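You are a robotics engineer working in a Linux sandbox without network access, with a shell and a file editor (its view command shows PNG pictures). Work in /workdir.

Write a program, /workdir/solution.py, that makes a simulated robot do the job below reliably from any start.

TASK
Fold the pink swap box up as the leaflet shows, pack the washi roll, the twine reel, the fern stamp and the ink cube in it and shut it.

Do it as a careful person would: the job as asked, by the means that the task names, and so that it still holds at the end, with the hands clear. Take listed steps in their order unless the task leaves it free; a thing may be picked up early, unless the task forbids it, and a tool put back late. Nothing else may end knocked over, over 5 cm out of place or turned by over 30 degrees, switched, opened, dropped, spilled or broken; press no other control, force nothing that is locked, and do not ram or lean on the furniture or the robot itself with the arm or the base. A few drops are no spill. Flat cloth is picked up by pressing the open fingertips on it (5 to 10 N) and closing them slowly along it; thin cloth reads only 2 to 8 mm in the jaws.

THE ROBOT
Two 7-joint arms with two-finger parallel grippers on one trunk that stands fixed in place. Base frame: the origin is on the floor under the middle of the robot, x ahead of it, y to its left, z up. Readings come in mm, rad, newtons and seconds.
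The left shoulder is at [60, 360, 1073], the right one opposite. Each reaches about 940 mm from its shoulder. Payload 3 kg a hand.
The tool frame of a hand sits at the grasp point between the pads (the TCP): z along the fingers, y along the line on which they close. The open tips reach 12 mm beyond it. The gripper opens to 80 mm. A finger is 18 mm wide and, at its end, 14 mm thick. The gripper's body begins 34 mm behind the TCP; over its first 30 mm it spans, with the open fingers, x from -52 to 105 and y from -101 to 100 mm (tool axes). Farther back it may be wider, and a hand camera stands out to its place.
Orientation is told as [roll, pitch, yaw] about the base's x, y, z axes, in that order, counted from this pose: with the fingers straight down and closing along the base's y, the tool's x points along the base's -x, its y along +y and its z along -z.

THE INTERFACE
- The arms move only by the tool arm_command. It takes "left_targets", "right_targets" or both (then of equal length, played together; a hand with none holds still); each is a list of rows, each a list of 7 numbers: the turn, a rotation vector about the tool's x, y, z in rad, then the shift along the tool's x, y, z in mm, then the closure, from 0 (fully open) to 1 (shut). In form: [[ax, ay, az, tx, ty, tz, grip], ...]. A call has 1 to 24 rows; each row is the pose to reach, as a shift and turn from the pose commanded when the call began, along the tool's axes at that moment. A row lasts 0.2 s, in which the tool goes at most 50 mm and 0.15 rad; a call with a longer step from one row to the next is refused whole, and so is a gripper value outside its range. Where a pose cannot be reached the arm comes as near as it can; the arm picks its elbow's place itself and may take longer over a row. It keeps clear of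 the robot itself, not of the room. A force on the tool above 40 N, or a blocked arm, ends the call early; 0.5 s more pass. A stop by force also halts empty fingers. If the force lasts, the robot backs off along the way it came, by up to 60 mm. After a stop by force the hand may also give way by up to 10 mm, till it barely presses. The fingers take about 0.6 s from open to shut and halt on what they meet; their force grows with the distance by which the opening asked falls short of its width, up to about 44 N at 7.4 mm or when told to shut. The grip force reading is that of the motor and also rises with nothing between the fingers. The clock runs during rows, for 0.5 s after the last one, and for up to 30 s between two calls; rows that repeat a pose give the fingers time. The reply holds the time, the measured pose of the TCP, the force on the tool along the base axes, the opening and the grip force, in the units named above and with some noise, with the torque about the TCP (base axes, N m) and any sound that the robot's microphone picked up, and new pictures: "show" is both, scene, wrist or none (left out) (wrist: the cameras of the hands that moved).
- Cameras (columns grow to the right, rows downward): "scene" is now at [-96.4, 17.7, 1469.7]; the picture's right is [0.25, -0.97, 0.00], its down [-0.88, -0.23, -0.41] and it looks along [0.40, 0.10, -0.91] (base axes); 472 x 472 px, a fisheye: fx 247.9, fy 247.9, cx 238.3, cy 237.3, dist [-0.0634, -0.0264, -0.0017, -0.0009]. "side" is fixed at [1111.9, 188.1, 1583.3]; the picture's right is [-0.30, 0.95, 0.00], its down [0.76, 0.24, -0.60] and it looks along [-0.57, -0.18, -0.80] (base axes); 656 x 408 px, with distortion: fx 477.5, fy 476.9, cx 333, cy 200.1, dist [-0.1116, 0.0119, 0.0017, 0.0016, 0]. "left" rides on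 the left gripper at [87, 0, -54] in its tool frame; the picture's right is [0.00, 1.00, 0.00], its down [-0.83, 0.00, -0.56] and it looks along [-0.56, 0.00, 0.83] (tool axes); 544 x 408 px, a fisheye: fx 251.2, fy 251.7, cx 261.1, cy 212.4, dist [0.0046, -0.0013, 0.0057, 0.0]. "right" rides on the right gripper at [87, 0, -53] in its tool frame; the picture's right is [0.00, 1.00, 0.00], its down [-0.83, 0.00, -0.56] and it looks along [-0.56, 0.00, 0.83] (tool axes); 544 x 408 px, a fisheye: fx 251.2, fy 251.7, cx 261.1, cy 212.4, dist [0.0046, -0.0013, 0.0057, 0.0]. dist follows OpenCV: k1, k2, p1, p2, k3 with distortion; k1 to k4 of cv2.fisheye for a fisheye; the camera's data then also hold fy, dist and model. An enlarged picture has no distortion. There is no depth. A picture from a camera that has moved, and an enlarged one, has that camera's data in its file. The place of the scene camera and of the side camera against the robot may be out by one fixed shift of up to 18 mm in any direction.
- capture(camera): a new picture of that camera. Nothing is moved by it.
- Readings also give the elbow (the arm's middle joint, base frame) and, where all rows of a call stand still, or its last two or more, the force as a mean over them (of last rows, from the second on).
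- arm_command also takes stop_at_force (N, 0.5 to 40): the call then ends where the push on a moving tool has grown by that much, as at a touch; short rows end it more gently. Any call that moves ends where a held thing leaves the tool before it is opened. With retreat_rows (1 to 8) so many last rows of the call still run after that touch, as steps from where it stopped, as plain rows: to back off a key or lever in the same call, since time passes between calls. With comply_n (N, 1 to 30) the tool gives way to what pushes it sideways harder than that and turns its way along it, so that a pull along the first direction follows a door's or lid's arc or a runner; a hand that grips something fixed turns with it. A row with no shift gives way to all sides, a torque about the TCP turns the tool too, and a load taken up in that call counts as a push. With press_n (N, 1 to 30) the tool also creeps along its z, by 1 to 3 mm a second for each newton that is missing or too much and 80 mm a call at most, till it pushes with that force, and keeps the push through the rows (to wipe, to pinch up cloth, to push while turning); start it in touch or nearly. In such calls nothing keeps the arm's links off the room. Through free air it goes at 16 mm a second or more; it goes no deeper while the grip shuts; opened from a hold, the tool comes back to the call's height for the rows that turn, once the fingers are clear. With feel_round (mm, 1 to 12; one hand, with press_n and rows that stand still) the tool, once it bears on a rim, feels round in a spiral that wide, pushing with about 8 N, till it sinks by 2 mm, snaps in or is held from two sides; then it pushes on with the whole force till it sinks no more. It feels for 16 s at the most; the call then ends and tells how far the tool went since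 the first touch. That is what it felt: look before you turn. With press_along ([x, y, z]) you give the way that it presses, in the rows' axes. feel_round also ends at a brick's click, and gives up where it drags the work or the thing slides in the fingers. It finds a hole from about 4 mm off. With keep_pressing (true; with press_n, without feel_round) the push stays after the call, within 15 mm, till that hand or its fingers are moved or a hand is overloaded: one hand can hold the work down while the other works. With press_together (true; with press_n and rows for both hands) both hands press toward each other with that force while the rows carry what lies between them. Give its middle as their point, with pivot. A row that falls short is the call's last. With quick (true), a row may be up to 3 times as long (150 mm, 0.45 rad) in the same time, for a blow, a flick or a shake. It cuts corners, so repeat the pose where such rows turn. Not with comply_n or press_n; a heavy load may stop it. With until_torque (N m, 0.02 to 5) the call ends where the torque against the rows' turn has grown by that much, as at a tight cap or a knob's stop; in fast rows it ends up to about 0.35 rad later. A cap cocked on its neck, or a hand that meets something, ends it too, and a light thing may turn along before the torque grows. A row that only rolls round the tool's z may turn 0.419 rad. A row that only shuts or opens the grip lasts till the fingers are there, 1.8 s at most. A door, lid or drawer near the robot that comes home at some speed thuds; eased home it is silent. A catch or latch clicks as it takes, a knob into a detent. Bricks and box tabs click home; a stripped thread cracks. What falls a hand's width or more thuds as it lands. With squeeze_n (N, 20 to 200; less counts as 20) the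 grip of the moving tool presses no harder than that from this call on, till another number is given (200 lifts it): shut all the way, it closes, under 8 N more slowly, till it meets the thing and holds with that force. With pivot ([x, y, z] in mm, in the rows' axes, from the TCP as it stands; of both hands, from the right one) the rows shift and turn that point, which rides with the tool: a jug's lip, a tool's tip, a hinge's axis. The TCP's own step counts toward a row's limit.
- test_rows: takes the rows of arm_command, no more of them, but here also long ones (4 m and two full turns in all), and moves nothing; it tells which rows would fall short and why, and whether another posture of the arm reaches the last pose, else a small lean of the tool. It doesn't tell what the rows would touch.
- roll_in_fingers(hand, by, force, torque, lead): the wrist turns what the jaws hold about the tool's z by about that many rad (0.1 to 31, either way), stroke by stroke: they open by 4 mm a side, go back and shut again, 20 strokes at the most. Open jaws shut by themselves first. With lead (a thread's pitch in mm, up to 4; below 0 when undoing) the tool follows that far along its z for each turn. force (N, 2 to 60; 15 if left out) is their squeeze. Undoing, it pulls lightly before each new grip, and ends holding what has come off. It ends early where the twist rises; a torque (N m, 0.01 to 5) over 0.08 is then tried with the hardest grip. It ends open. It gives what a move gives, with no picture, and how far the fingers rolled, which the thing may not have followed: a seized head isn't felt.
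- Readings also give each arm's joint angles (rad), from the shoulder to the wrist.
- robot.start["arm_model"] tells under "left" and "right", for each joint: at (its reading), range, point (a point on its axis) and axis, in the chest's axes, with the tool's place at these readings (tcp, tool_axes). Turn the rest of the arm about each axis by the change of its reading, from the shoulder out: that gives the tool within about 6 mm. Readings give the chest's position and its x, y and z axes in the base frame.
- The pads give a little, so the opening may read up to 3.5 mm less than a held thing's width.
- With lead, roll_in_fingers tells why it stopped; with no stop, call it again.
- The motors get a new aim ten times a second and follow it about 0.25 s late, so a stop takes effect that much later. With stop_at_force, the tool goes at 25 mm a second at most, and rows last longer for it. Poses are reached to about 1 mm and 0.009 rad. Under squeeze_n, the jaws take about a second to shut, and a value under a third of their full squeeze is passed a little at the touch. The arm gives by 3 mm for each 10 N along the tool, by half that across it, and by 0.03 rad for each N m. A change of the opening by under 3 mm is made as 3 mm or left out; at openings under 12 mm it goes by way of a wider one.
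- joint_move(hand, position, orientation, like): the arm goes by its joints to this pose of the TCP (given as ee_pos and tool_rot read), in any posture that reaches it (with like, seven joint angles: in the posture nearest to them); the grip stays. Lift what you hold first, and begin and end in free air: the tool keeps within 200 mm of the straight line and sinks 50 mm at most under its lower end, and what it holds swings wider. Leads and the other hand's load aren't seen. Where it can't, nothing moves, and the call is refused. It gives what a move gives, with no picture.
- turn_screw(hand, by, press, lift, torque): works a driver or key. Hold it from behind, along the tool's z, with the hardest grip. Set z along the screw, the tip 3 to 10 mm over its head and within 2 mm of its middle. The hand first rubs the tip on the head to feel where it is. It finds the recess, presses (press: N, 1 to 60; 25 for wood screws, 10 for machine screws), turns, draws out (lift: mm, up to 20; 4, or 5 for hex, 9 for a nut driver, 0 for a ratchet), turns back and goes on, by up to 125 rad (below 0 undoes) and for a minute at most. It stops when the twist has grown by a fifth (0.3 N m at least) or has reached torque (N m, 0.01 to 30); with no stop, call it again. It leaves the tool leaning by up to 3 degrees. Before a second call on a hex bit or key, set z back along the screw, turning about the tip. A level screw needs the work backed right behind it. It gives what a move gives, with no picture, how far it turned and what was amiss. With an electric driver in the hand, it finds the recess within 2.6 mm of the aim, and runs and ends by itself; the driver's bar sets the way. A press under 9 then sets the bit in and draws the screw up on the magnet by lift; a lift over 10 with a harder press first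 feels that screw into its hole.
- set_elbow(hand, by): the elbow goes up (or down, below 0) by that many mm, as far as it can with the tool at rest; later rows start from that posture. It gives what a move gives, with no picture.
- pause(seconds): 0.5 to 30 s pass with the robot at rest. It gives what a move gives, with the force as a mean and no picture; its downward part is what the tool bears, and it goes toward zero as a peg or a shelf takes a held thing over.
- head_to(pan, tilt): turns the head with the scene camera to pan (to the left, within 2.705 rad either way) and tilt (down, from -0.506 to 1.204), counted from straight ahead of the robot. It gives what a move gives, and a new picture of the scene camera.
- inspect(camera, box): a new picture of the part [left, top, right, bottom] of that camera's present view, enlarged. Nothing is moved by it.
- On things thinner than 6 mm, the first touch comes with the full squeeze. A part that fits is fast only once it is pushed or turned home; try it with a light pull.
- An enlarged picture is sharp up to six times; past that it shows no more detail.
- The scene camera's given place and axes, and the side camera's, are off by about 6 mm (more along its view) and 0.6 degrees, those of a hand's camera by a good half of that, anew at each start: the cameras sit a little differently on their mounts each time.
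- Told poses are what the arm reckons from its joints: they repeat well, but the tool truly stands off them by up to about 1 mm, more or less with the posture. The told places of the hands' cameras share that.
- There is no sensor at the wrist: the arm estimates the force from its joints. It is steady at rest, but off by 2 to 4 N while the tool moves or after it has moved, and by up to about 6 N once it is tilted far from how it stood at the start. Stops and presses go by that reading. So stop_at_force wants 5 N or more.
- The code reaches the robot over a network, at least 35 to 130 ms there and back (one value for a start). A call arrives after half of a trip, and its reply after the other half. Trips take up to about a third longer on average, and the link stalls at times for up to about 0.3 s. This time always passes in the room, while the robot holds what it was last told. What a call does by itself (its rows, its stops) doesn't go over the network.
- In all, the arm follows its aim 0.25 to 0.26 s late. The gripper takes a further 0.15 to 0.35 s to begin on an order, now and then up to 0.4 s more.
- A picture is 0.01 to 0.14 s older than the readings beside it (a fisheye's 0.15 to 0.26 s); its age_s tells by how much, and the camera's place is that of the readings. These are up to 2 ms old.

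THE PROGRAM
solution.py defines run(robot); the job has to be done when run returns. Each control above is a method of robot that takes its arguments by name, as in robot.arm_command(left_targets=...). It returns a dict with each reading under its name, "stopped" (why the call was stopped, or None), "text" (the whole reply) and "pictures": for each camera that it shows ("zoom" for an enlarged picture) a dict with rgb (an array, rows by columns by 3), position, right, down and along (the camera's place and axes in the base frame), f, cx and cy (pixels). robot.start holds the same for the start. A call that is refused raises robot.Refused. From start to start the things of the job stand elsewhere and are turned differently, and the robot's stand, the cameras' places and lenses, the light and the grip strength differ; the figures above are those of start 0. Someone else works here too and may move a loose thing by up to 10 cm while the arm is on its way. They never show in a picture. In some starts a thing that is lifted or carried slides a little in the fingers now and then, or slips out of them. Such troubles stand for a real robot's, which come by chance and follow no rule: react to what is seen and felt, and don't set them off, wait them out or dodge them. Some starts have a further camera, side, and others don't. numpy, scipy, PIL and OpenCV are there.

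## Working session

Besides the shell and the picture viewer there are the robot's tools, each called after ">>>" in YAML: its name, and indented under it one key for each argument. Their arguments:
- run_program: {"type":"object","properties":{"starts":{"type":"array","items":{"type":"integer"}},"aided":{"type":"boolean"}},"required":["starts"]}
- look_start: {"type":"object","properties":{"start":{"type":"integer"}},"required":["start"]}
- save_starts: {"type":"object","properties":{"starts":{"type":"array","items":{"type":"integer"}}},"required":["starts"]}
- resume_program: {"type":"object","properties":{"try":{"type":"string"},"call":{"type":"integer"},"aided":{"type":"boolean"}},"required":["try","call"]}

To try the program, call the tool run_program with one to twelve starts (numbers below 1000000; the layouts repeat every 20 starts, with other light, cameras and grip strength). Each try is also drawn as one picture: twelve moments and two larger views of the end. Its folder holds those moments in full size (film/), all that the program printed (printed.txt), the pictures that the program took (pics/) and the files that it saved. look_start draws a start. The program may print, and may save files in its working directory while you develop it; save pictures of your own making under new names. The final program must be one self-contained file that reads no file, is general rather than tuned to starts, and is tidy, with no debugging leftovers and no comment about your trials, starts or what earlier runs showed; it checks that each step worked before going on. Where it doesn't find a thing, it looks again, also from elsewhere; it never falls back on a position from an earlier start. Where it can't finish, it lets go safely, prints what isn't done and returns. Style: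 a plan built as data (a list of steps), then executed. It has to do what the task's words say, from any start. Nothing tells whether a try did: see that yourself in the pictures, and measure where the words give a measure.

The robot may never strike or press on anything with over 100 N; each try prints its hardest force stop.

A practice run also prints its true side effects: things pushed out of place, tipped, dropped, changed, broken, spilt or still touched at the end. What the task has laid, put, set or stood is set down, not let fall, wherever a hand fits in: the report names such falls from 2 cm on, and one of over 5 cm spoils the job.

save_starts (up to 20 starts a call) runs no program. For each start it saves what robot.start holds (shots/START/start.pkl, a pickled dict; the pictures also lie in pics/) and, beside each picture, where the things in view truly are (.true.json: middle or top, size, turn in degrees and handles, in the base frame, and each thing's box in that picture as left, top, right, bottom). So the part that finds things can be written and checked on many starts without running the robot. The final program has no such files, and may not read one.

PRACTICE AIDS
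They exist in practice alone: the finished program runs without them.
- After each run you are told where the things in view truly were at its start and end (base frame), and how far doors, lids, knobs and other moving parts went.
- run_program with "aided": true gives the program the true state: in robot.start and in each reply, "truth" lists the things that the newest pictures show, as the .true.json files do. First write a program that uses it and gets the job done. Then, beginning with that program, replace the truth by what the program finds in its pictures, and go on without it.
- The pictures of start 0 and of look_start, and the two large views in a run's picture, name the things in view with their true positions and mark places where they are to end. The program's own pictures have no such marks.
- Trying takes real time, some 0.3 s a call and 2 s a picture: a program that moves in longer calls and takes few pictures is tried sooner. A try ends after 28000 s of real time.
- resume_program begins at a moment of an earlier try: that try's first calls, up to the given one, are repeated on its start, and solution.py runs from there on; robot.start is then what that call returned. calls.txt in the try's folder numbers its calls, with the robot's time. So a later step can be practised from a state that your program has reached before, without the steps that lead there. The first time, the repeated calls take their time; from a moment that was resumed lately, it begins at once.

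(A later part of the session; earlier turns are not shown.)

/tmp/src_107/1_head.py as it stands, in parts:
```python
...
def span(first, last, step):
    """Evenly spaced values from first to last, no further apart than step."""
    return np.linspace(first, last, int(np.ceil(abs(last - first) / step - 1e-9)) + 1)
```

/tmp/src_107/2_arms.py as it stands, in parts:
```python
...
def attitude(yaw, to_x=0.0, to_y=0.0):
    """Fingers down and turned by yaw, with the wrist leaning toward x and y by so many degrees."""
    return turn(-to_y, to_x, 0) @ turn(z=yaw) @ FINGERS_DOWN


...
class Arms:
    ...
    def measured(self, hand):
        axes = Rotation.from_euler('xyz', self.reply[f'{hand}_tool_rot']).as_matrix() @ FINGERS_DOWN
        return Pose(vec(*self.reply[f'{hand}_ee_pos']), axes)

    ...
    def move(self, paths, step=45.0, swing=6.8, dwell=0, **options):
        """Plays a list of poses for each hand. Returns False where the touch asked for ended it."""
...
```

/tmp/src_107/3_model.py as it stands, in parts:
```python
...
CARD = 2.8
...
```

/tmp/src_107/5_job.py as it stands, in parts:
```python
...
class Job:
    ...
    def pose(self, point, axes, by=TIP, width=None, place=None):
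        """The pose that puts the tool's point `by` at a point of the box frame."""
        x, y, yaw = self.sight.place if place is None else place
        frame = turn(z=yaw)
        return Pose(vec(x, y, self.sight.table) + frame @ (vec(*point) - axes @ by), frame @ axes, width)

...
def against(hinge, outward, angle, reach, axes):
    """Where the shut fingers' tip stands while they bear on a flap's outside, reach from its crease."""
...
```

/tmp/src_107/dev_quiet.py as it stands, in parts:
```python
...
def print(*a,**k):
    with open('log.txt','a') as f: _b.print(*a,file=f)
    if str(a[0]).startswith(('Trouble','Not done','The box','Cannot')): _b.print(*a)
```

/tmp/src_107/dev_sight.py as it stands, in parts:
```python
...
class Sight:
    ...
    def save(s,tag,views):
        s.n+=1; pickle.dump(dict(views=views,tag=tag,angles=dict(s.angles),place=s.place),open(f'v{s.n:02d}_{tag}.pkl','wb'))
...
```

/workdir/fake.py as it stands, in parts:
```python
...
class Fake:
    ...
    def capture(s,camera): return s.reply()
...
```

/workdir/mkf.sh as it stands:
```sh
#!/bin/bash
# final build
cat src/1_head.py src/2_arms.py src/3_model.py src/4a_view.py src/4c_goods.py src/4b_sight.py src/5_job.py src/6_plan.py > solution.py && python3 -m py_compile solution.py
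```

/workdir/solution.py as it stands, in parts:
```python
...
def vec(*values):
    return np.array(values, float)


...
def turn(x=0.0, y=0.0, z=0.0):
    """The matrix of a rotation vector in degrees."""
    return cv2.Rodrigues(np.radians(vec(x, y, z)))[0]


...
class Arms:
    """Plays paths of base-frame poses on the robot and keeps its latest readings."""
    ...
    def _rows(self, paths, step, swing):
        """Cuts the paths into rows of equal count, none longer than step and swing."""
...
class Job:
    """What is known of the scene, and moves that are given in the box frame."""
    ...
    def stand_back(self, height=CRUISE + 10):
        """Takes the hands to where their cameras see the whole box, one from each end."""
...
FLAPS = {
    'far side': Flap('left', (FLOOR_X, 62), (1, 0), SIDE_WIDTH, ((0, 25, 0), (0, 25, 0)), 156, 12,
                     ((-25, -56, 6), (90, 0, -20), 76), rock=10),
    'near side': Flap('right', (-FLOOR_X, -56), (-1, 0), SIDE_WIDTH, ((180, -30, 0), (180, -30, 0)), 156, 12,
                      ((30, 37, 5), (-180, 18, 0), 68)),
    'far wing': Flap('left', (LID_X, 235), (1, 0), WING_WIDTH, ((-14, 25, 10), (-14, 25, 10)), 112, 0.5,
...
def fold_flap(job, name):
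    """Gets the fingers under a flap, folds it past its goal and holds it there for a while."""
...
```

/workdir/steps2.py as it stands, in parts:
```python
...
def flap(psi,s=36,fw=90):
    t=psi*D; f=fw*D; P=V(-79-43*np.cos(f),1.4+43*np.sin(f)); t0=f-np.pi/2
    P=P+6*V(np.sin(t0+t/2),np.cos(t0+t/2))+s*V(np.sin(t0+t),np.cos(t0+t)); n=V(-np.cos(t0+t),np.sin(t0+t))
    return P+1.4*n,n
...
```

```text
truly, at the end (base frame, mm): pink swap box middle [586.0, 141.0, 761.0], turned -4.0 degrees; washi roll middle [560.0, 179.0, 773.0], turned -30.0 degrees; pink swap box inside top [586.0, 143.0, 763.0], turned -4.0 degrees; twine reel middle [619.0, 176.0, 778.0], turned -160.0 degrees; fern stamp middle [613.0, 114.0, 774.0], turned -4.0 degrees; ink cube middle [554.0, 120.0, 773.0], turned 175.0 degrees; pink swap box wall top middle [580.0, 65.0, 805.0], turned to 90.5 degrees (shut 90.0, open 0.0); pink swap box front wall middle [580.0, 62.0, 783.0], turned to 89.3 degrees (shut 90.0, open 0.0); pink swap box inner wall middle [580.0, 69.0, 783.0], turned to 88.6 degrees (shut 90.0, open 0.0); pink swap box right front ear middle [627.0, 62.0, 783.0], turned to 89.5 degrees (shut 90.0, open 0.0); pink swap box left front ear middle [533.0, 69.0, 783.0], turned to 89.5 degrees (shut 90.0, open 0.0); pink swap box lid flap middle [581.0, 74.0, 781.0], turned to 94.6 degrees (shut 90.0, open 0.0); cream goods tray middle [625.0, -143.0, 766.0], turned -90.0 degrees; pink swap box lid middle [586.0, 146.0, 801.0], turned to 91.8 degrees (shut 90.0, open 0.0); pink swap box back wall middle [592.0, 220.0, 783.0], turned to 90.6 degrees (shut 90.0, open 0.0); pink swap box left back ear middle [542.0, 221.0, 783.0], turned to 90.0 degrees (shut 90.0, open 0.0)
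truly, parts that move: pink swap box back wall turns from 90 (shut) to 0 (open) degrees: -0 at the start, -1 to 90.6 on the way, 90.6 at the end; pink swap box left back ear turns from 90 (shut) to 0 (open) degrees: 0 at the start, -20.7 to 152.9 on the way, 90 at the end; pink swap box right back ear turns from 90 (shut) to 0 (open) degrees: 0 at the start, -12.7 to 153.3 on the way, 90 at the end; pink swap box left side turns from 90 (shut) to 0 (open) degrees: 0 at the start, 0 to 143.3 on the way, 89.3 at the end; pink swap box right side turns from 90 (shut) to 0 (open) degrees: 0 at the start, 0 to 140.4 on the way, 89.3 at the end; pink swap box lid turns from 90 (shut) to 0 (open) degrees: 0 at the start, -0.3 to 91.8 on the way, 91.8 at the end; pink swap box left lid wing turns from 90 (shut) to 0 (open) degrees: 0 at the start, -0.6 to 106.9 on the way, 87.4 at the end; pink swap box front wall turns from 90 (shut) to 0 (open) degrees: -0 at the start, -0 to 90.7 on the way, 89.3 at the end
Trouble in "fold the near side up": stopped in row 15 (left hand): the force on the tool passed its limit at 40 N (the readings are from after the stop); the commanded pose is now the measured one
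The right hand could not rise: a pose is out of reach
The box is folded, packed and shut.

start 619999: the program ran to its end; ended at 1028 s after 604 calls; force stops 0; side effects: none; picture: runs/107_start619999/film.png
truly, at the start (base frame, mm): pink swap box middle [630.0, 188.0, 761.0], turned 8.0 degrees; washi roll middle [675.0, -100.0, 774.0], turned -90.0 degrees; pink swap box inside top [630.0, 190.0, 763.0], turned 8.0 degrees; twine reel middle [675.0, -180.0, 779.0], turned -90.0 degrees; fern stamp middle [595.0, -100.0, 775.0], turned -86.0 degrees; ink cube middle [595.0, -180.0, 774.0], turned -95.0 degrees; pink swap box left back ear middle [522.0, 273.0, 761.0], turned to 0.0 degrees (shut 90.0, open 0.0); pink swap box left side middle [536.0, 174.0, 761.0], turned to 0.0 degrees (shut 90.0, open 0.0); cream goods tray middle [635.0, -140.0, 766.0], turned -90.0 degrees; pink swap box left lid wing middle [517.0, 373.0, 761.0], turned to 0.0 degrees (shut 90.0, open 0.0); pink swap box back wall middle [616.0, 288.0, 761.0], turned to -0.0 degrees (shut 90.0, open 0.0); pink swap box lid middle [602.0, 382.0, 761.0], turned to 0.0 degrees (shut 90.0, open 0.0); pink swap box left front ear middle [551.0, 72.0, 761.0], turned to -0.0 degrees (shut 90.0, open 0.0); pink swap box front wall middle [645.0, 88.0, 761.0], turned to -0.0 degrees (shut 90.0, open 0.0); pink swap box right back ear middle [710.0, 301.0, 761.0], turned to 0.0 degrees (shut 90.0, open 0.0); pink swap box right side middle [725.0, 202.0, 761.0], turned to 0.0 degrees (shut 90.0, open 0.0)
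truly, at the end (base frame, mm): pink swap box middle [586.0, 140.0, 761.0], turned -4.0 degrees; washi roll middle [558.0, 178.0, 773.0], turned -29.0 degrees; pink swap box inside top [586.0, 141.0, 763.0], turned -4.0 degrees; twine reel middle [620.0, 174.0, 778.0], turned -159.0 degrees; fern stamp middle [613.0, 111.0, 774.0], turned -4.0 degrees; ink cube middle [556.0, 117.0, 773.0], turned 176.0 degrees; pink swap box wall top middle [582.0, 64.0, 804.0], turned to 92.6 degrees (shut 90.0, open 0.0); pink swap box front wall middle [581.0, 60.0, 783.0], turned to 89.3 degrees (shut 90.0, open 0.0); pink swap box inner wall middle [582.0, 67.0, 783.0], turned to 86.4 degrees (shut 90.0, open 0.0); pink swap box right front ear middle [629.0, 61.0, 783.0], turned to 89.5 degrees (shut 90.0, open 0.0); pink swap box left front ear middle [535.0, 67.0, 783.0], turned to 89.5 degrees (shut 90.0, open 0.0); pink swap box lid flap middle [582.0, 75.0, 781.0], turned to 102.1 degrees (shut 90.0, open 0.0); cream goods tray middle [635.0, -140.0, 766.0], turned -90.0 degrees; pink swap box lid middle [587.0, 144.0, 801.0], turned to 92.3 degrees (shut 90.0, open 0.0); pink swap box back wall middle [591.0, 218.0, 783.0], turned to 90.6 degrees (shut 90.0, open 0.0); pink swap box left back ear middle [541.0, 218.0, 783.0], turned to 90.0 degrees (shut 90.0, open 0.0)
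truly, parts that move: pink swap box left back ear turns from 90 (shut) to 0 (open) degrees: 0 at the start, -13 to 152.9 on the way, 90 at the end; pink swap box left side turns from 90 (shut) to 0 (open) degrees: 0 at the start, 0 to 140.6 on the way, 89.5 at the end; pink swap box left lid wing turns from 90 (shut) to 0 (open) degrees: 0 at the start, 0 to 107.7 on the way, 87.4 at the end; pink swap box back wall turns from 90 (shut) to 0 (open) degrees: -0 at the start, -1 to 90.6 on the way, 90.6 at the end; pink swap box lid turns from 90 (shut) to 0 (open) degrees: 0 at the start, -0.3 to 92.3 on the way, 92.3 at the end; pink swap box left front ear turns from 90 (shut) to 0 (open) degrees: -0 at the start, -13 to 150.5 on the way, 89.5 at the end; pink swap box front wall turns from 90 (shut) to 0 (open) degrees: -0 at the start, -0 to 90.8 on the way, 89.3 at the end; pink swap box right back ear turns from 90 (shut) to 0 (open) degrees: 0 at the start, -10.9 to 152.2 on the way, 90 at the end
The box is folded, packed and shut.
```

```bash
cd /workdir && python3 - <<'E'
from PIL import Image
import glob
W=Image.new('RGB',(5*330,2*330))
for i,r in enumerate(sorted(glob.glob('runs/107_*'))):
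    f=sorted(glob.glob(r+'/pics/*_right.png'))[-1]
    m=Image.open(f).convert('RGB').crop((107,20,437,350))
    W.paste(m,(330*(i%5),330*(i//5)))
W.save('/tmp/a.png')
E
grep -n "" runs/107_start608878/calls.txt | sed -n 75,150p | cut -d: -f2 | tr '\n' ';'
```

```text
75 124.9 s arm_command;76 125.9 s joint_move;77 126.0 s capture;78 126.0 s capture;79 126.1 s inspect;80 130.5 s arm_command;81 131.8 s arm_command;82 133.0 s arm_command;83 133.1 s inspect;84 134.5 s arm_command;85 136.3 s arm_command;86 138.3 s arm_command;87 139.4 s arm_command;88 140.6 s arm_command;89 142.5 s arm_command;90 143.5 s arm_command;91 145.7 s arm_command;92 147.6 s arm_command;93 151.8 s arm_command;94 164.3 s pause;95 166.3 s arm_command;96 167.6 s arm_command;97 168.8 s arm_command;98 170.5 s arm_command;99 174.1 s arm_command;100 175.1 s arm_command;101 176.5 s arm_command;102 176.6 s capture;103 176.6 s capture;104 176.7 s inspect;105 183.5 s arm_command;106 184.6 s arm_command;107 188.7 s arm_command;108 189.9 s arm_command;109 189.9 s inspect;110 191.3 s arm_command;111 192.8 s arm_command;112 194.8 s arm_command;113 196.7 s arm_command;114 197.8 s arm_command;115 198.8 s arm_command;116 202.2 s arm_command;117 204.1 s arm_command;118 205.8 s arm_command;119 207.0 s arm_command;120 210.6 s arm_command;121 214.1 s arm_command;122 214.2 s capture;123 214.3 s capture;124 214.3 s inspect;125 221.2 s arm_command;126 222.4 s arm_command;127 226.5 s arm_command;128 227.6 s arm_command;129 227.7 s inspect;130 229.1 s arm_command;131 230.7 s arm_command;132 232.6 s arm_command;133 233.9 s arm_command;134 235.1 s arm_command;135 236.1 s arm_command;136 241.4 s arm_command;137 259.0 s pause;138 261.1 s arm_command;139 262.2 s arm_command;140 263.4 s arm_command;141 265.2 s arm_command;142 266.3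 s arm_command;143 267.3 s arm_command;144 271.4 s arm_command;145 274.9 s arm_command;146 275.0 s capture;147 275.1 s capture;148 275.1 s inspect;149 279.6 s arm_command;150 280.8 s arm_command;
```

View /tmp/a.png

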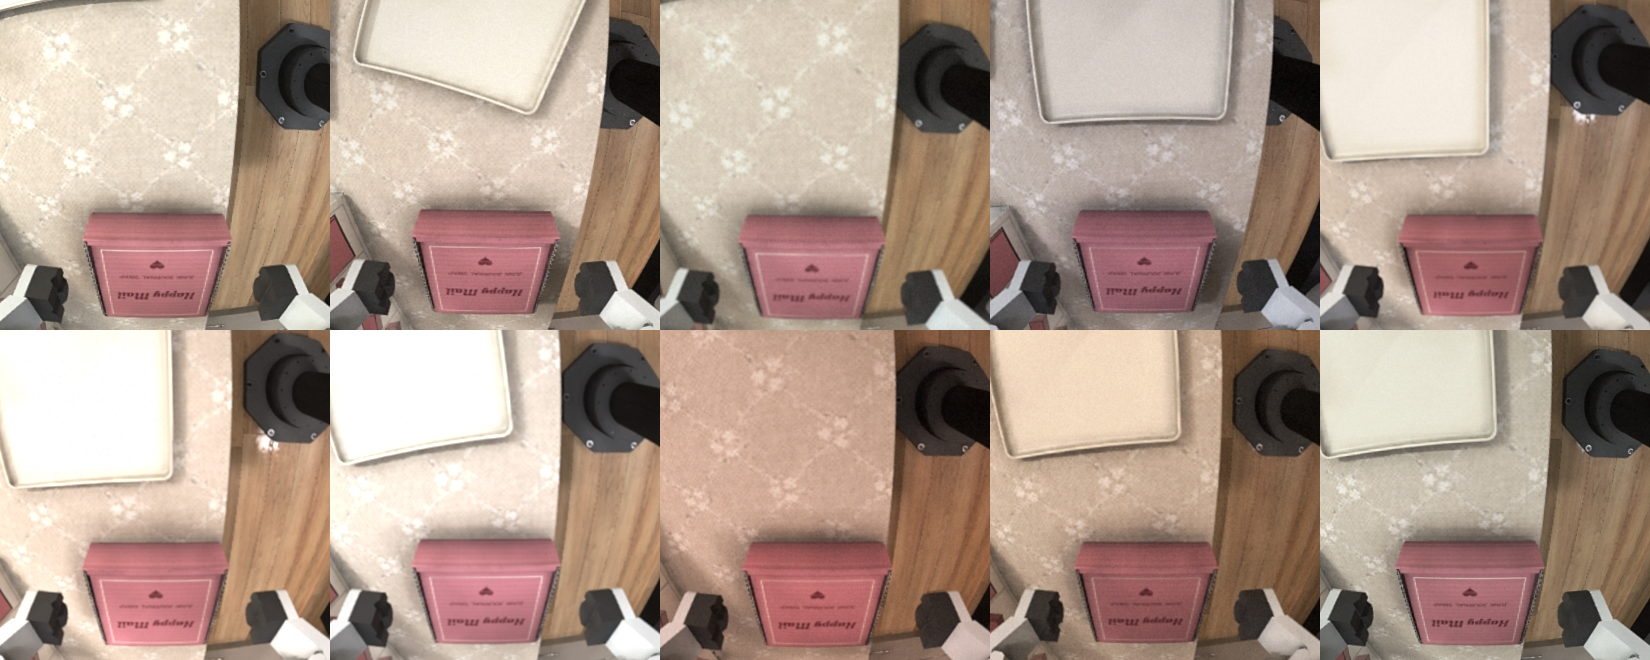

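```bash
cd /workdir && cat > /tmp/probe_near.py <<'E'

np.set_printoptions(precision=1,suppress=True,linewidth=200)
def things(r):
    t=r.get('truth') or []
    return {x['name']:x for x in (t['things'] if isinstance(t,dict) else t)}
def true_place(F):
    M={'back wall':(0,79),'front wall':(0,-79),'left side':(-74,0.5),'right side':(74,0.5)}
    b=F['pink swap box']; A=[(0,0)];B=[b['centre'][:2]]
    for k,v in M.items():
        if 'pink swap box '+k in F: A.append(v);B.append(F['pink swap box '+k]['pivot'][:2])
    A=np.array(A,float);B=np.array(B,float); a=A-A.mean(0); c=B-B.mean(0)
    yaw=np.degrees(np.arctan2((a[:,0]*c[:,1]-a[:,1]*c[:,0]).sum(),(a*c).sum())) if len(A)>1 else b['yaw']
    yaw=np.clip(yaw,b['yaw']-.5,b['yaw']+.5)
    return vec(*(B.mean(0)-turn(z=yaw)[:2,:2]@A.mean(0)),yaw)
def look(robot):
    F={}
    for c in ('scene','right'): F.update(things(robot.capture(camera=c)))
    return F
def run(robot):
    job=Job(robot); s=job.sight; s.table=760.0; s.place=true_place(look(robot)); print(s.place)
    FLAPS['near side']=FLAPS['near side']._replace(**CHANGE)
    m0=Arms.move
    def m(self,paths,step=45.0,swing=6.8,dwell=0,**k):
        if len(paths.get('right',()))<12: return m0(self,paths,step,swing,dwell,**k)
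        rows=self._rows(paths,step,swing)['right']; print(len(rows),'rows')
        for i,j in zip(CUTS,CUTS[1:]):
            try: m0(self,{'right':rows[i:j]},99,99)
            finally:
                r=self.reply; F=things(robot.capture(camera='right')) if SEE else {}; b=F.get('pink swap box',{})
                print(j,'L',r['left_contact_force'],r['left_ee_pos'],'R',r['right_contact_force'],'flap',F.get('pink swap box left side',{}).get('now'),b.get('centre'),b.get('yaw'),b.get('tilt'))
    Arms.move=m
    try: fold_flap(job,'near side')
    except Trouble as t: print(t); return
    job.stand_back(); F=look(robot); print('end',true_place(F),[F.get('pink swap box '+k,{}).get('now') for k in('left side','right side')])
E
cat > mkn.sh <<'E'
#!/bin/bash
./mkf.sh; cat /tmp/probe_near.py >> solution.py; echo "$1" >> solution.py
E
chmod +x mkn.sh; ./mkn.sh "CHANGE={}; CUTS=(0,7,9,11,13,15,17,19,22,99); SEE=True"
```

```text
(no output)
```

>>> resume_program:
  try: "107_start608878"
  call: 104
  aided: true

```text
start 608878: the program ran to its end; ended at 233 s after 41 calls; force stops 0; side effects: none; picture: runs/108_start608878/film.png
truly, at the start (base frame, mm): pink swap box middle [632.0, 141.0, 761.0], turned 10.0 degrees; washi roll middle [665.0, -103.0, 774.0], turned -90.0 degrees; pink swap box inside top [632.0, 142.0, 763.0], turned 10.0 degrees; twine reel middle [665.0, -183.0, 779.0], turned -90.0 degrees; fern stamp middle [585.0, -103.0, 775.0], turned -86.0 degrees; ink cube middle [585.0, -183.0, 774.0], turned -95.0 degrees; pink swap box back wall middle [615.0, 240.0, 761.0], turned to -0.0 degrees (shut 90.0, open 0.0); pink swap box left back ear middle [521.0, 223.0, 761.0], turned to 0.0 degrees (shut 90.0, open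 0.0); pink swap box right back ear middle [709.0, 256.0, 761.0], turned to 0.0 degrees (shut 90.0, open 0.0); pink swap box left side middle [538.0, 125.0, 761.0], turned to 0.0 degrees (shut 90.0, open 0.0); pink swap box right side middle [727.0, 157.0, 761.0], turned to 0.0 degrees (shut 90.0, open 0.0); pink swap box lid middle [599.0, 334.0, 761.0], turned to 0.0 degrees (shut 90.0, open 0.0); box leaflet middle [865.0, 250.0, 883.0], turned -90.0 degrees; pink swap box left lid wing middle [514.0, 322.0, 761.0], turned to 0.0 degrees (shut 90.0, open 0.0); pink swap box front wall middle [649.0, 41.0, 761.0], turned to -0.0 degrees (shut 90.0, open 0.0); pink swap box right lid wing middle [683.0, 352.0, 761.0], turned to 0.0 degrees (shut 90.0, open 0.0)
truly, at the end (base frame, mm): pink swap box middle [547.0, 172.0, 762.0], turned 2.0 degrees; washi roll middle [665.0, -103.0, 774.0], turned -90.0 degrees; pink swap box inside top [547.0, 174.0, 763.0], turned 2.0 degrees; twine reel middle [665.0, -183.0, 779.0], turned -90.0 degrees; fern stamp middle [585.0, -103.0, 775.0], turned -86.0 degrees; ink cube middle [585.0, -183.0, 774.0], turned -95.0 degrees; pink swap box inner wall middle [554.0, 22.0, 762.0], turned to -0.0 degrees (shut 90.0, open 0.0); pink swap box lid middle [539.0, 368.0, 761.0], turned to -0.0 degrees (shut 90.0, open 0.0); pink swap box lid flap middle [535.0, 459.0, 762.0], turned to 0.0 degrees (shut 90.0, open 0.0); pink swap box wall top middle [553.0, 47.0, 762.0], turned to 0.1 degrees (shut 90.0, open 0.0); pink swap box left front ear middle [475.0, 66.0, 783.0], turned to -0.8 degrees (shut 90.0, open 0.0); pink swap box front wall middle [552.0, 72.0, 762.0], turned to 0.1 degrees (shut 90.0, open 0.0); pink swap box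 right front ear middle [628.0, 73.0, 783.0], turned to -0.5 degrees (shut 90.0, open 0.0); pink swap box right lid wing middle [625.0, 375.0, 762.0], turned to 0.4 degrees (shut 90.0, open 0.0); pink swap box left lid wing middle [453.0, 368.0, 762.0], turned to 0.0 degrees (shut 90.0, open 0.0); pink swap box right back ear middle [620.0, 276.0, 783.0], turned to -0.5 degrees (shut 90.0, open 0.0)
truly, parts that move: pink swap box back wall turns from 90 (shut) to 0 (open) degrees: -0 at the start, -1 to 0.5 on the way, 0 at the end; pink swap box left back ear turns from 90 (shut) to 0 (open) degrees: 0 at the start, -14.2 to 0 on the way, -0.9 at the end; pink swap box right back ear turns from 90 (shut) to 0 (open) degrees: 0 at the start, -12.7 to 0 on the way, -0.5 at the end; pink swap box left side turns from 90 (shut) to 0 (open) degrees: 0 at the start, 0 to 141.2 on the way, 84 at the end; pink swap box right side turns from 90 (shut) to 0 (open) degrees: 0 at the start, 0 to 140.4 on the way, 83.5 at the end; pink swap box lid turns from 90 (shut) to 0 (open) degrees: 0 at the start, 0 to 0 on the way, -0 at the end; pink swap box left lid wing turns from 90 (shut) to 0 (open) degrees: 0 at the start, 0 to 0 on the way, 0 at the end; pink swap box front wall turns from 90 (shut) to 0 (open) degrees: -0 at the start, -0 to 5.4 on the way, 0.1 at the end
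[542.  173.    0.7]
24 rows
7 L [-4.2, 0.3, 22.5] [578.3, 210.1, 778.4] R [-2.2, 0.2, -3.1] flap 14.3 [545.0, 172.0, 764.0] 1.0 2
9 L [0.2, 0.1, 20.2] [580.0, 210.4, 778.2] R [-6.6, -1.5, -3.5] flap 29.5 [547.0, 173.0, 764.0] 1.0 2
11 L [0.1, 0.3, 21.1] [580.2, 210.4, 777.5] R [-4.6, -0.3, -4.3] flap 49.3 [547.0, 173.0, 762.0] 1.0 0
13 L [0.7, 0.0, 20.3] [580.3, 210.4, 777.3] R [-5.1, -0.5, -1.6] flap 67.6 [547.0, 173.0, 762.0] 1.0 0
15 L [2.2, 0.2, 21.9] [580.3, 210.3, 777.2] R [-6.7, 0.8, 0.9] flap 85.7 [547.0, 173.0, 761.0] 1.0 0
17 L [2.2, 0.4, 22.0] [580.3, 210.3, 777.2] R [-5.9, -0.8, 0.8] flap 104.5 [547.0, 173.0, 761.0] 1.0 0
19 L [2.2, 0.5, 22.1] [580.3, 210.3, 777.2] R [-4.2, -0.1, 3.3] flap 124.7 [547.0, 173.0, 761.0] 1.0 0
22 L [3.1, -1.4, 20.6] [580.8, 210.4, 777.2] R [-12.3, -1.0, 2.8] flap 137.0 [548.0, 172.0, 761.0] 2.0 0
99 L [4.5, -0.8, 22.2] [581.9, 210.9, 777.2] R [-12.4, -3.0, 3.1] flap 140.3 [550.0, 172.0, 761.0] 3.0 0
end [547.3 172.    2.5] [None, None]
```

```bash
cd /workdir && ./mkn.sh "CHANGE={}; CUTS=(0,12,99); SEE=True"
```

```text
(no output)
```

>>> resume_program:
  try: "107_start608878"
  call: 104
  aided: true

```text
start 608878: the program ran to its end; ended at 229 s after 27 calls; force stops 0; side effects: none; picture: runs/109_start608878/film.png
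truly, at the start (base frame, mm): pink swap box middle [632.0, 141.0, 761.0], turned 10.0 degrees; washi roll middle [665.0, -103.0, 774.0], turned -90.0 degrees; pink swap box inside top [632.0, 142.0, 763.0], turned 10.0 degrees; twine reel middle [665.0, -183.0, 779.0], turned -90.0 degrees; fern stamp middle [585.0, -103.0, 775.0], turned -86.0 degrees; ink cube middle [585.0, -183.0, 774.0], turned -95.0 degrees; pink swap box back wall middle [615.0, 240.0, 761.0], turned to -0.0 degrees (shut 90.0, open 0.0); pink swap box left back ear middle [521.0, 223.0, 761.0], turned to 0.0 degrees (shut 90.0, open 0.0); pink swap box right back ear middle [709.0, 256.0, 761.0], turned to 0.0 degrees (shut 90.0, open 0.0); pink swap box left side middle [538.0, 125.0, 761.0], turned to 0.0 degrees (shut 90.0, open 0.0); pink swap box right side middle [727.0, 157.0, 761.0], turned to 0.0 degrees (shut 90.0, open 0.0); pink swap box lid middle [599.0, 334.0, 761.0], turned to 0.0 degrees (shut 90.0, open 0.0); box leaflet middle [865.0, 250.0, 883.0], turned -90.0 degrees; pink swap box left lid wing middle [514.0, 322.0, 761.0], turned to 0.0 degrees (shut 90.0, open 0.0); pink swap box front wall middle [649.0, 41.0, 761.0], turned to -0.0 degrees (shut 90.0, open 0.0); pink swap box right lid wing middle [683.0, 352.0, 761.0], turned to 0.0 degrees (shut 90.0, open 0.0)
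truly, at the end (base frame, mm): pink swap box middle [550.0, 172.0, 762.0], turned 3.0 degrees; washi roll middle [665.0, -103.0, 774.0], turned -90.0 degrees; pink swap box inside top [550.0, 174.0, 763.0], turned 3.0 degrees; twine reel middle [665.0, -183.0, 779.0], turned -90.0 degrees; fern stamp middle [585.0, -103.0, 775.0], turned -86.0 degrees; ink cube middle [585.0, -183.0, 774.0], turned -95.0 degrees; pink swap box inner wall middle [559.0, 22.0, 762.0], turned to -0.0 degrees (shut 90.0, open 0.0); pink swap box lid middle [539.0, 368.0, 762.0], turned to -0.0 degrees (shut 90.0, open 0.0); pink swap box lid flap middle [534.0, 459.0, 762.0], turned to 0.0 degrees (shut 90.0, open 0.0); pink swap box left front ear middle [480.0, 65.0, 783.0], turned to -0.8 degrees (shut 90.0, open 0.0); pink swap box wall top middle [558.0, 47.0, 762.0], turned to 0.1 degrees (shut 90.0, open 0.0); pink swap box front wall middle [556.0, 72.0, 762.0], turned to 0.0 degrees (shut 90.0, open 0.0); pink swap box right front ear middle [633.0, 74.0, 783.0], turned to -0.5 degrees (shut 90.0, open 0.0); pink swap box right lid wing middle [624.0, 376.0, 762.0], turned to 0.3 degrees (shut 90.0, open 0.0); pink swap box left lid wing middle [453.0, 366.0, 762.0], turned to 0.0 degrees (shut 90.0, open 0.0); pink swap box right back ear middle [621.0, 277.0, 783.0], turned to -0.5 degrees (shut 90.0, open 0.0)
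truly, parts that move: pink swap box back wall turns from 90 (shut) to 0 (open) degrees: -0 at the start, -0 to -0 on the way, 0 at the end; pink swap box left back ear turns from 90 (shut) to 0 (open) degrees: 0 at the start, -10.4 to 0 on the way, -0.8 at the end; pink swap box right back ear turns from 90 (shut) to 0 (open) degrees: 0 at the start, -0.5 to 0 on the way, -0.5 at the end; pink swap box left side turns from 90 (shut) to 0 (open) degrees: 0 at the start, 0 to 139.4 on the way, 82.9 at the end; pink swap box right side turns from 90 (shut) to 0 (open) degrees: 0 at the start, 0 to 83.6 on the way, 83.5 at the end; pink swap box lid turns from 90 (shut) to 0 (open) degrees: 0 at the start, 0 to 0 on the way, -0 at the end; pink swap box left lid wing turns from 90 (shut) to 0 (open) degrees: 0 at the start, 0 to 0 on the way, 0 at the end; pink swap box front wall turns from 90 (shut) to 0 (open) degrees: -0 at the start, -0 to -0 on the way, 0 at the end
[542.  173.    0.7]
24 rows
12 L [-2.0, 0.3, 21.0] [578.2, 209.8, 777.4] R [-5.4, -2.1, -2.4] flap 59.5 [546.0, 173.0, 762.0] 1.0 0
99 L [2.7, 1.2, 22.3] [581.3, 210.8, 777.4] R [-12.4, -1.6, 2.0] flap 138.8 [552.0, 172.0, 761.0] 4.0 0
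end [550.1 171.9   3.5] [None, None]
```

```bash
cd /workdir && ./mkn.sh "
def run(robot):
    r=robot.start; F=look(robot); p=true_place(F); print(p, F['pink swap box'].get('tilt'),F['pink swap box']['centre'],F.get('pink swap box left side',{}).get('now'))
    a=Arms(robot)
    for h in HANDS:
        m=a.measured(h); print(h,turn(z=p[2]).T@(m.tip-vec(p[0],p[1],760)),m.yaw,a.force(h),r[h+'_width'],r[h+'_joint angles'])
    print(r['stopped'])
"
```

```text
(no output)
```

>>> resume_program:
  try: "107_start608878"
  call: 115
  aided: true

```text
start 608878: the program ran to its end; ended at 199 s after 2 calls; force stops 0; side effects: swap box is still touched; swap box back is still touched; picture: runs/110_start608878/film.png
truly, at the start (base frame, mm): pink swap box middle [632.0, 141.0, 761.0], turned 10.0 degrees; washi roll middle [665.0, -103.0, 774.0], turned -90.0 degrees; pink swap box inside top [632.0, 142.0, 763.0], turned 10.0 degrees; twine reel middle [665.0, -183.0, 779.0], turned -90.0 degrees; fern stamp middle [585.0, -103.0, 775.0], turned -86.0 degrees; ink cube middle [585.0, -183.0, 774.0], turned -95.0 degrees; pink swap box back wall middle [615.0, 240.0, 761.0], turned to -0.0 degrees (shut 90.0, open 0.0); pink swap box left back ear middle [521.0, 223.0, 761.0], turned to 0.0 degrees (shut 90.0, open 0.0); pink swap box right back ear middle [709.0, 256.0, 761.0], turned to 0.0 degrees (shut 90.0, open 0.0); pink swap box left side middle [538.0, 125.0, 761.0], turned to 0.0 degrees (shut 90.0, open 0.0); pink swap box right side middle [727.0, 157.0, 761.0], turned to 0.0 degrees (shut 90.0, open 0.0); pink swap box lid middle [599.0, 334.0, 761.0], turned to 0.0 degrees (shut 90.0, open 0.0); box leaflet middle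 [865.0, 250.0, 883.0], turned -90.0 degrees; pink swap box left lid wing middle [514.0, 322.0, 761.0], turned to 0.0 degrees (shut 90.0, open 0.0); pink swap box front wall middle [649.0, 41.0, 761.0], turned to -0.0 degrees (shut 90.0, open 0.0); pink swap box right lid wing middle [683.0, 352.0, 761.0], turned to 0.0 degrees (shut 90.0, open 0.0)
truly, at the end (base frame, mm): pink swap box middle [543.0, 172.0, 761.0], turned 1.0 degrees; washi roll middle [665.0, -103.0, 774.0], turned -90.0 degrees; pink swap box inside top [543.0, 174.0, 763.0], turned 1.0 degrees; twine reel middle [665.0, -183.0, 779.0], turned -90.0 degrees; fern stamp middle [585.0, -103.0, 775.0], turned -86.0 degrees; ink cube middle [585.0, -183.0, 774.0], turned -95.0 degrees; pink swap box right side middle [620.0, 173.0, 783.0], turned to 83.6 degrees (shut 90.0, open 0.0); pink swap box left front ear middle [449.0, 68.0, 762.0], turned to 0.0 degrees (shut 90.0, open 0.0); pink swap box left side middle [447.0, 171.0, 762.0], turned to 0.0 degrees (shut 90.0, open 0.0); pink swap box back wall middle [542.0, 273.0, 761.0], turned to 0.0 degrees (shut 90.0, open 0.0); pink swap box right back ear middle [618.0, 274.0, 783.0], turned to -0.5 degrees (shut 90.0, open 0.0); pink swap box front wall middle [545.0, 72.0, 762.0], turned to 0.0 degrees (shut 90.0, open 0.0); pink swap box wall top middle [545.0, 47.0, 762.0], turned to 0.1 degrees (shut 90.0, open 0.0); pink swap box left back ear middle [446.0, 271.0, 762.0], turned to 0.0 degrees (shut 90.0, open 0.0); pink swap box right front ear middle [621.0, 71.0, 783.0], turned to -0.5 degrees (shut 90.0, open 0.0); pink swap box inner wall middle [545.0, 22.0, 762.0], turned to -0.0 degrees (shut 90.0, open 0.0)
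truly, parts that move: pink swap box back wall turns from 90 (shut) to 0 (open) degrees: -0 at the start, -0 to -0 on the way, 0 at the end; pink swap box left back ear turns from 90 (shut) to 0 (open) degrees: 0 at the start, 0 to 0 on the way, 0 at the end; pink swap box right back ear turns from 90 (shut) to 0 (open) degrees: 0 at the start, -0.5 to 0 on the way, -0.5 at the end; pink swap box left side turns from 90 (shut) to 0 (open) degrees: 0 at the start, 0 to 0 on the way, 0 at the end; pink swap box right side turns from 90 (shut) to 0 (open) degrees: 0 at the start, 0 to 83.6 on the way, 83.6 at the end; pink swap box lid turns from 90 (shut) to 0 (open) degrees: 0 at the start, 0 to 0 on the way, -0 at the end; pink swap box left lid wing turns from 90 (shut) to 0 (open) degrees: 0 at the start, 0 to 0 on the way, 0 at the end; pink swap box front wall turns from 90 (shut) to 0 (open) degrees: -0 at the start, -0 to -0 on the way, 0 at the end
[543.  171.8   0.7] 0 [543.0, 172.0, 761.0] 0.0
left [30.5 37.5  5.9] 180.43502700600004 [-6.1  1.9 21.5] 66.8 [0.023, 0.616, 0.243, 2.002, -0.087, 0.838, -2.824]
right [-118.5  -54.8  -22.2] 180.32043544697382 [-1.6 -0.5 -0.8] 0.0 [1.065, 0.691, -0.145, 2.026, -1.246, 0.346, -1.005]
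None
```

>>> resume_program:
  try: "107_start608878"
  call: 116
  aided: true

```text
start 608878: the program ran to its end; ended at 202 s after 2 calls; force stops 1, the hardest at 40 N; side effects: swap box is still touched; swap box back is still touched; swap box left side is still touched; picture: runs/111_start608878/film.png
truly, at the start (base frame, mm): pink swap box middle [632.0, 141.0, 761.0], turned 10.0 degrees; washi roll middle [665.0, -103.0, 774.0], turned -90.0 degrees; pink swap box inside top [632.0, 142.0, 763.0], turned 10.0 degrees; twine reel middle [665.0, -183.0, 779.0], turned -90.0 degrees; fern stamp middle [585.0, -103.0, 775.0], turned -86.0 degrees; ink cube middle [585.0, -183.0, 774.0], turned -95.0 degrees; pink swap box back wall middle [615.0, 240.0, 761.0], turned to -0.0 degrees (shut 90.0, open 0.0); pink swap box left back ear middle [521.0, 223.0, 761.0], turned to 0.0 degrees (shut 90.0, open 0.0); pink swap box right back ear middle [709.0, 256.0, 761.0], turned to 0.0 degrees (shut 90.0, open 0.0); pink swap box left side middle [538.0, 125.0, 761.0], turned to 0.0 degrees (shut 90.0, open 0.0); pink swap box right side middle [727.0, 157.0, 761.0], turned to 0.0 degrees (shut 90.0, open 0.0); pink swap box lid middle [599.0, 334.0, 761.0], turned to 0.0 degrees (shut 90.0, open 0.0); box leaflet middle [865.0, 250.0, 883.0], turned -90.0 degrees; pink swap box left lid wing middle [514.0, 322.0, 761.0], turned to 0.0 degrees (shut 90.0, open 0.0); pink swap box front wall middle [649.0, 41.0, 761.0], turned to -0.0 degrees (shut 90.0, open 0.0); pink swap box right lid wing middle [683.0, 352.0, 761.0], turned to 0.0 degrees (shut 90.0, open 0.0)
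truly, at the end (base frame, mm): pink swap box middle [552.0, 171.0, 764.0], turned 3.0 degrees; washi roll middle [665.0, -103.0, 774.0], turned -90.0 degrees; pink swap box inside top [551.0, 173.0, 765.0], turned 3.0 degrees; fern stamp middle [585.0, -103.0, 775.0], turned -86.0 degrees; pink swap box left side middle [464.0, 166.0, 783.0], turned to 50.1 degrees (shut 90.0, open 0.0); pink swap box right side middle [629.0, 176.0, 783.0], turned to 83.5 degrees (shut 90.0, open 0.0); pink swap box left front ear middle [471.0, 63.0, 783.0], turned to 0.0 degrees (shut 90.0, open 0.0); pink swap box back wall middle [546.0, 272.0, 764.0], turned to 0.4 degrees (shut 90.0, open 0.0); pink swap box right back ear middle [623.0, 275.0, 783.0], turned to -0.5 degrees (shut 90.0, open 0.0); pink swap box front wall middle [557.0, 70.0, 764.0], turned to 0.1 degrees (shut 90.0, open 0.0); pink swap box left back ear middle [459.0, 266.0, 783.0], turned to 0.0 degrees (shut 90.0, open 0.0); pink swap box wall top middle [559.0, 46.0, 764.0], turned to 0.1 degrees (shut 90.0, open 0.0); pink swap box right front ear middle [635.0, 73.0, 783.0], turned to -0.5 degrees (shut 90.0, open 0.0); pink swap box inner wall middle [560.0, 21.0, 764.0], turned to -0.0 degrees (shut 90.0, open 0.0); pink swap box lid middle [540.0, 367.0, 765.0], turned to 0.0 degrees (shut 90.0, open 0.0); pink swap box right lid wing middle [625.0, 375.0, 762.0], turned to 0.5 degrees (shut 90.0, open 0.0)
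truly, parts that move: pink swap box back wall turns from 90 (shut) to 0 (open) degrees: -0 at the start, -0 to 0.5 on the way, 0.4 at the end; pink swap box left back ear turns from 90 (shut) to 0 (open) degrees: 0 at the start, 0 to 0 on the way, 0 at the end; pink swap box right back ear turns from 90 (shut) to 0 (open) degrees: 0 at the start, -0.5 to 0 on the way, -0.5 at the end; pink swap box left side turns from 90 (shut) to 0 (open) degrees: 0 at the start, 0 to 50.1 on the way, 50.1 at the end; pink swap box right side turns from 90 (shut) to 0 (open) degrees: 0 at the start, 0 to 83.6 on the way, 83.5 at the end; pink swap box lid turns from 90 (shut) to 0 (open) degrees: 0 at the start, 0 to 0 on the way, 0 at the end; pink swap box left lid wing turns from 90 (shut) to 0 (open) degrees: 0 at the start, 0 to 0 on the way, 0 at the end; pink swap box front wall turns from 90 (shut) to 0 (open) degrees: -0 at the start, -0 to 0.1 on the way, 0.1 at the end
[551.6 170.8   3.2] 2 [552.0, 171.0, 764.0] 50.1
left [26.9 37.   7.2] 181.29446369869623 [ 0.6 -0.8  3.5] 67.0 [0.021, 0.614, 0.243, 2.002, -0.084, 0.829, -2.813]
right [-105.2  -49.    26. ] 180.54961856502615 [-1.3 -0.4 -0.1] 0.0 [0.991, 0.593, -0.096, 2.049, -1.143, 0.384, -1.176]
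stopped in row 15 (left hand): the force on the tool passed its limit at 40 N (the readings are from after the stop); the commanded pose is now the measured one
```

```bash
cd /workdir && cat >> /tmp/probe_near.py <<'E'
_b=Arms.bear
def bear(self,hand,n,keep=True): _b(self,hand,PIN,keep)
Arms.bear=bear
E
./mkn.sh "CHANGE={}; CUTS=(0,99); SEE=True; PIN=20"
```

```text
(no output)
```

>>> resume_program:
  try: "107_start608878"
  call: 104
  aided: true

```text
start 608878: the program ran to its end; ended at 228 s after 25 calls; force stops 0; side effects: none; picture: runs/112_start608878/film.png
truly, at the start (base frame, mm): pink swap box middle [632.0, 141.0, 761.0], turned 10.0 degrees; washi roll middle [665.0, -103.0, 774.0], turned -90.0 degrees; pink swap box inside top [632.0, 142.0, 763.0], turned 10.0 degrees; twine reel middle [665.0, -183.0, 779.0], turned -90.0 degrees; fern stamp middle [585.0, -103.0, 775.0], turned -86.0 degrees; ink cube middle [585.0, -183.0, 774.0], turned -95.0 degrees; pink swap box back wall middle [615.0, 240.0, 761.0], turned to -0.0 degrees (shut 90.0, open 0.0); pink swap box left back ear middle [521.0, 223.0, 761.0], turned to 0.0 degrees (shut 90.0, open 0.0); pink swap box right back ear middle [709.0, 256.0, 761.0], turned to 0.0 degrees (shut 90.0, open 0.0); pink swap box left side middle [538.0, 125.0, 761.0], turned to 0.0 degrees (shut 90.0, open 0.0); pink swap box right side middle [727.0, 157.0, 761.0], turned to 0.0 degrees (shut 90.0, open 0.0); pink swap box lid middle [599.0, 334.0, 761.0], turned to 0.0 degrees (shut 90.0, open 0.0); box leaflet middle [865.0, 250.0, 883.0], turned -90.0 degrees; pink swap box left lid wing middle [514.0, 322.0, 761.0], turned to 0.0 degrees (shut 90.0, open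 0.0); pink swap box front wall middle [649.0, 41.0, 761.0], turned to -0.0 degrees (shut 90.0, open 0.0); pink swap box right lid wing middle [683.0, 352.0, 761.0], turned to 0.0 degrees (shut 90.0, open 0.0)
truly, at the end (base frame, mm): pink swap box middle [550.0, 172.0, 762.0], turned 3.0 degrees; washi roll middle [665.0, -103.0, 774.0], turned -90.0 degrees; pink swap box inside top [550.0, 174.0, 763.0], turned 3.0 degrees; twine reel middle [665.0, -183.0, 779.0], turned -90.0 degrees; fern stamp middle [585.0, -103.0, 775.0], turned -86.0 degrees; ink cube middle [585.0, -183.0, 774.0], turned -95.0 degrees; pink swap box inner wall middle [559.0, 22.0, 762.0], turned to -0.0 degrees (shut 90.0, open 0.0); pink swap box lid flap middle [533.0, 459.0, 762.0], turned to 0.0 degrees (shut 90.0, open 0.0); pink swap box lid middle [538.0, 368.0, 762.0], turned to -0.0 degrees (shut 90.0, open 0.0); pink swap box left front ear middle [479.0, 65.0, 783.0], turned to -0.9 degrees (shut 90.0, open 0.0); pink swap box wall top middle [557.0, 47.0, 762.0], turned to 0.1 degrees (shut 90.0, open 0.0); pink swap box front wall middle [556.0, 71.0, 762.0], turned to 0.1 degrees (shut 90.0, open 0.0); pink swap box right front ear middle [632.0, 74.0, 783.0], turned to -0.5 degrees (shut 90.0, open 0.0); pink swap box right lid wing middle [624.0, 376.0, 762.0], turned to 0.3 degrees (shut 90.0, open 0.0); pink swap box left lid wing middle [452.0, 366.0, 762.0], turned to 0.0 degrees (shut 90.0, open 0.0); pink swap box right back ear middle [620.0, 277.0, 783.0], turned to -0.5 degrees (shut 90.0, open 0.0)
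truly, parts that move: pink swap box back wall turns from 90 (shut) to 0 (open) degrees: -0 at the start, -0 to -0 on the way, 0 at the end; pink swap box left back ear turns from 90 (shut) to 0 (open) degrees: 0 at the start, -10.6 to 0 on the way, -1 at the end; pink swap box right back ear turns from 90 (shut) to 0 (open) degrees: 0 at the start, -0.5 to 0 on the way, -0.5 at the end; pink swap box left side turns from 90 (shut) to 0 (open) degrees: 0 at the start, 0 to 139.4 on the way, 82.9 at the end; pink swap box right side turns from 90 (shut) to 0 (open) degrees: 0 at the start, 0 to 83.6 on the way, 83.5 at the end; pink swap box lid turns from 90 (shut) to 0 (open) degrees: 0 at the start, 0 to 0 on the way, -0 at the end; pink swap box left lid wing turns from 90 (shut) to 0 (open) degrees: 0 at the start, 0 to 0 on the way, 0 at the end; pink swap box front wall turns from 90 (shut) to 0 (open) degrees: -0 at the start, -0 to 0.1 on the way, 0.1 at the end
[542.  173.    0.7]
24 rows
99 L [5.5, 1.0, 18.3] [580.9, 211.2, 777.3] R [-11.5, -3.9, 2.0] flap 138.7 [552.0, 172.0, 761.0] 4.0 0
end [550.  171.9   2.9] [None, None]
```

```bash
cd /workdir && ./mkn.sh "CHANGE=dict(holder=((16, 37, 5), (-180, 18, 0), 68)); CUTS=(0,99); SEE=True; PIN=18"
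```

```text
(no output)
```

>>> resume_program:
  try: "107_start608878"
  call: 104
  aided: true

```text
start 608878: the program ran to its end; ended at 228 s after 25 calls; force stops 0; side effects: none; picture: runs/113_start608878/film.png
truly, at the start (base frame, mm): pink swap box middle [632.0, 141.0, 761.0], turned 10.0 degrees; washi roll middle [665.0, -103.0, 774.0], turned -90.0 degrees; pink swap box inside top [632.0, 142.0, 763.0], turned 10.0 degrees; twine reel middle [665.0, -183.0, 779.0], turned -90.0 degrees; fern stamp middle [585.0, -103.0, 775.0], turned -86.0 degrees; ink cube middle [585.0, -183.0, 774.0], turned -95.0 degrees; pink swap box back wall middle [615.0, 240.0, 761.0], turned to -0.0 degrees (shut 90.0, open 0.0); pink swap box left back ear middle [521.0, 223.0, 761.0], turned to 0.0 degrees (shut 90.0, open 0.0); pink swap box right back ear middle [709.0, 256.0, 761.0], turned to 0.0 degrees (shut 90.0, open 0.0); pink swap box left side middle [538.0, 125.0, 761.0], turned to 0.0 degrees (shut 90.0, open 0.0); pink swap box right side middle [727.0, 157.0, 761.0], turned to 0.0 degrees (shut 90.0, open 0.0); pink swap box lid middle [599.0, 334.0, 761.0], turned to 0.0 degrees (shut 90.0, open 0.0); box leaflet middle [865.0, 250.0, 883.0], turned -90.0 degrees; pink swap box left lid wing middle [514.0, 322.0, 761.0], turned to 0.0 degrees (shut 90.0, open 0.0); pink swap box front wall middle [649.0, 41.0, 761.0], turned to -0.0 degrees (shut 90.0, open 0.0); pink swap box right lid wing middle [683.0, 352.0, 761.0], turned to 0.0 degrees (shut 90.0, open 0.0)
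truly, at the end (base frame, mm): pink swap box middle [552.0, 172.0, 762.0], turned 5.0 degrees; washi roll middle [665.0, -103.0, 774.0], turned -90.0 degrees; pink swap box inside top [552.0, 174.0, 763.0], turned 5.0 degrees; twine reel middle [665.0, -183.0, 779.0], turned -90.0 degrees; fern stamp middle [585.0, -103.0, 775.0], turned -86.0 degrees; ink cube middle [585.0, -183.0, 774.0], turned -95.0 degrees; pink swap box inner wall middle [565.0, 23.0, 762.0], turned to -0.0 degrees (shut 90.0, open 0.0); pink swap box left front ear middle [484.0, 63.0, 783.0], turned to -0.9 degrees (shut 90.0, open 0.0); pink swap box lid middle [535.0, 368.0, 762.0], turned to -0.0 degrees (shut 90.0, open 0.0); pink swap box lid flap middle [527.0, 459.0, 762.0], turned to 0.0 degrees (shut 90.0, open 0.0); pink swap box wall top middle [563.0, 47.0, 762.0], turned to 0.1 degrees (shut 90.0, open 0.0); pink swap box front wall middle [561.0, 72.0, 762.0], turned to 0.1 degrees (shut 90.0, open 0.0); pink swap box right lid wing middle [620.0, 378.0, 762.0], turned to 0.1 degrees (shut 90.0, open 0.0); pink swap box right front ear middle [637.0, 77.0, 783.0], turned to -0.5 degrees (shut 90.0, open 0.0); pink swap box left lid wing middle [449.0, 363.0, 762.0], turned to 0.0 degrees (shut 90.0, open 0.0); pink swap box right back ear middle [619.0, 279.0, 783.0], turned to -0.5 degrees (shut 90.0, open 0.0)
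truly, parts that move: pink swap box back wall turns from 90 (shut) to 0 (open) degrees: -0 at the start, -0 to -0 on the way, 0 at the end; pink swap box left back ear turns from 90 (shut) to 0 (open) degrees: 0 at the start, -8 to 0 on the way, -1 at the end; pink swap box right back ear turns from 90 (shut) to 0 (open) degrees: 0 at the start, -0.5 to 0 on the way, -0.5 at the end; pink swap box left side turns from 90 (shut) to 0 (open) degrees: 0 at the start, 0 to 138.2 on the way, 82.2 at the end; pink swap box right side turns from 90 (shut) to 0 (open) degrees: 0 at the start, 0 to 83.6 on the way, 83.5 at the end; pink swap box lid turns from 90 (shut) to 0 (open) degrees: 0 at the start, 0 to 0 on the way, -0 at the end; pink swap box left lid wing turns from 90 (shut) to 0 (open) degrees: 0 at the start, 0 to 0 on the way, 0 at the end; pink swap box front wall turns from 90 (shut) to 0 (open) degrees: -0 at the start, -0 to 0.1 on the way, 0.1 at the end
[542.  173.    0.7]
24 rows
99 L [3.5, 1.3, 18.3] [566.5, 210.9, 777.2] R [-10.1, -3.2, 2.5] flap 137.8 [553.0, 173.0, 761.0] 5.0 0
end [552.  172.3   5.1] [None, None]
```

```bash
cd /workdir && cat > /tmp/near2.py <<'E'
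def run(robot):
    job=Job(robot); s=job.sight; a=job.arms; flap=FLAPS['near side']._replace(**CHANGE); F=look(robot); tp=true_place(F)
    hinge=(*flap.hinge,CARD/2); start=attitude(*flap.attitudes[0]); under=against(hinge,flap.outward,0,flap.width-5,start); under[2]-=16
    m=a.measured('right'); yaw=m.yaw-180+DY; o=m.tip-turn(z=yaw)@under; s.place=vec(o[0],o[1],yaw); s.table=o[2]; print(s.place,s.table,tp)
    a.aim['right']=m._replace(width=0)
    def on_flap(angle):
        reach = flap.width * np.interp(angle, *REACH)
        return job.pose(against(hinge, flap.outward, angle, reach, start), start)
    rows=a._rows({'right':list(map(on_flap,span(0,156,10)))},6,6.8)['right']; print(len(rows),[ (turn(z=yaw).T@(p.tip-o))[[0,2]].round().tolist() for p in rows[:18]])
    for i,j in zip(CUTS,CUTS[1:]):
        try: a.move({'right':rows[i:j]},99,99)
        except Trouble as t: print(t); break
        finally:
            r=a.reply; F=things(robot.capture(camera='right')); b=F.get('pink swap box',{})
            print(j,'L',r['left_contact_force'],r['left_ee_pos'],'R',r['right_contact_force'],(a.measured('right').tip-o)[[0,2]],'flap',F.get('pink swap box left side',{}).get('now'),b.get('centre'),b.get('yaw'),b.get('tilt'))
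REACH=(0, 60, 130), (0.86, 0.79, 0.74); DY=0
E
./mkn.sh "$(cat /tmp/near2.py)
CHANGE={}; CUTS=(0,99)"
```

```text
(no output)
```

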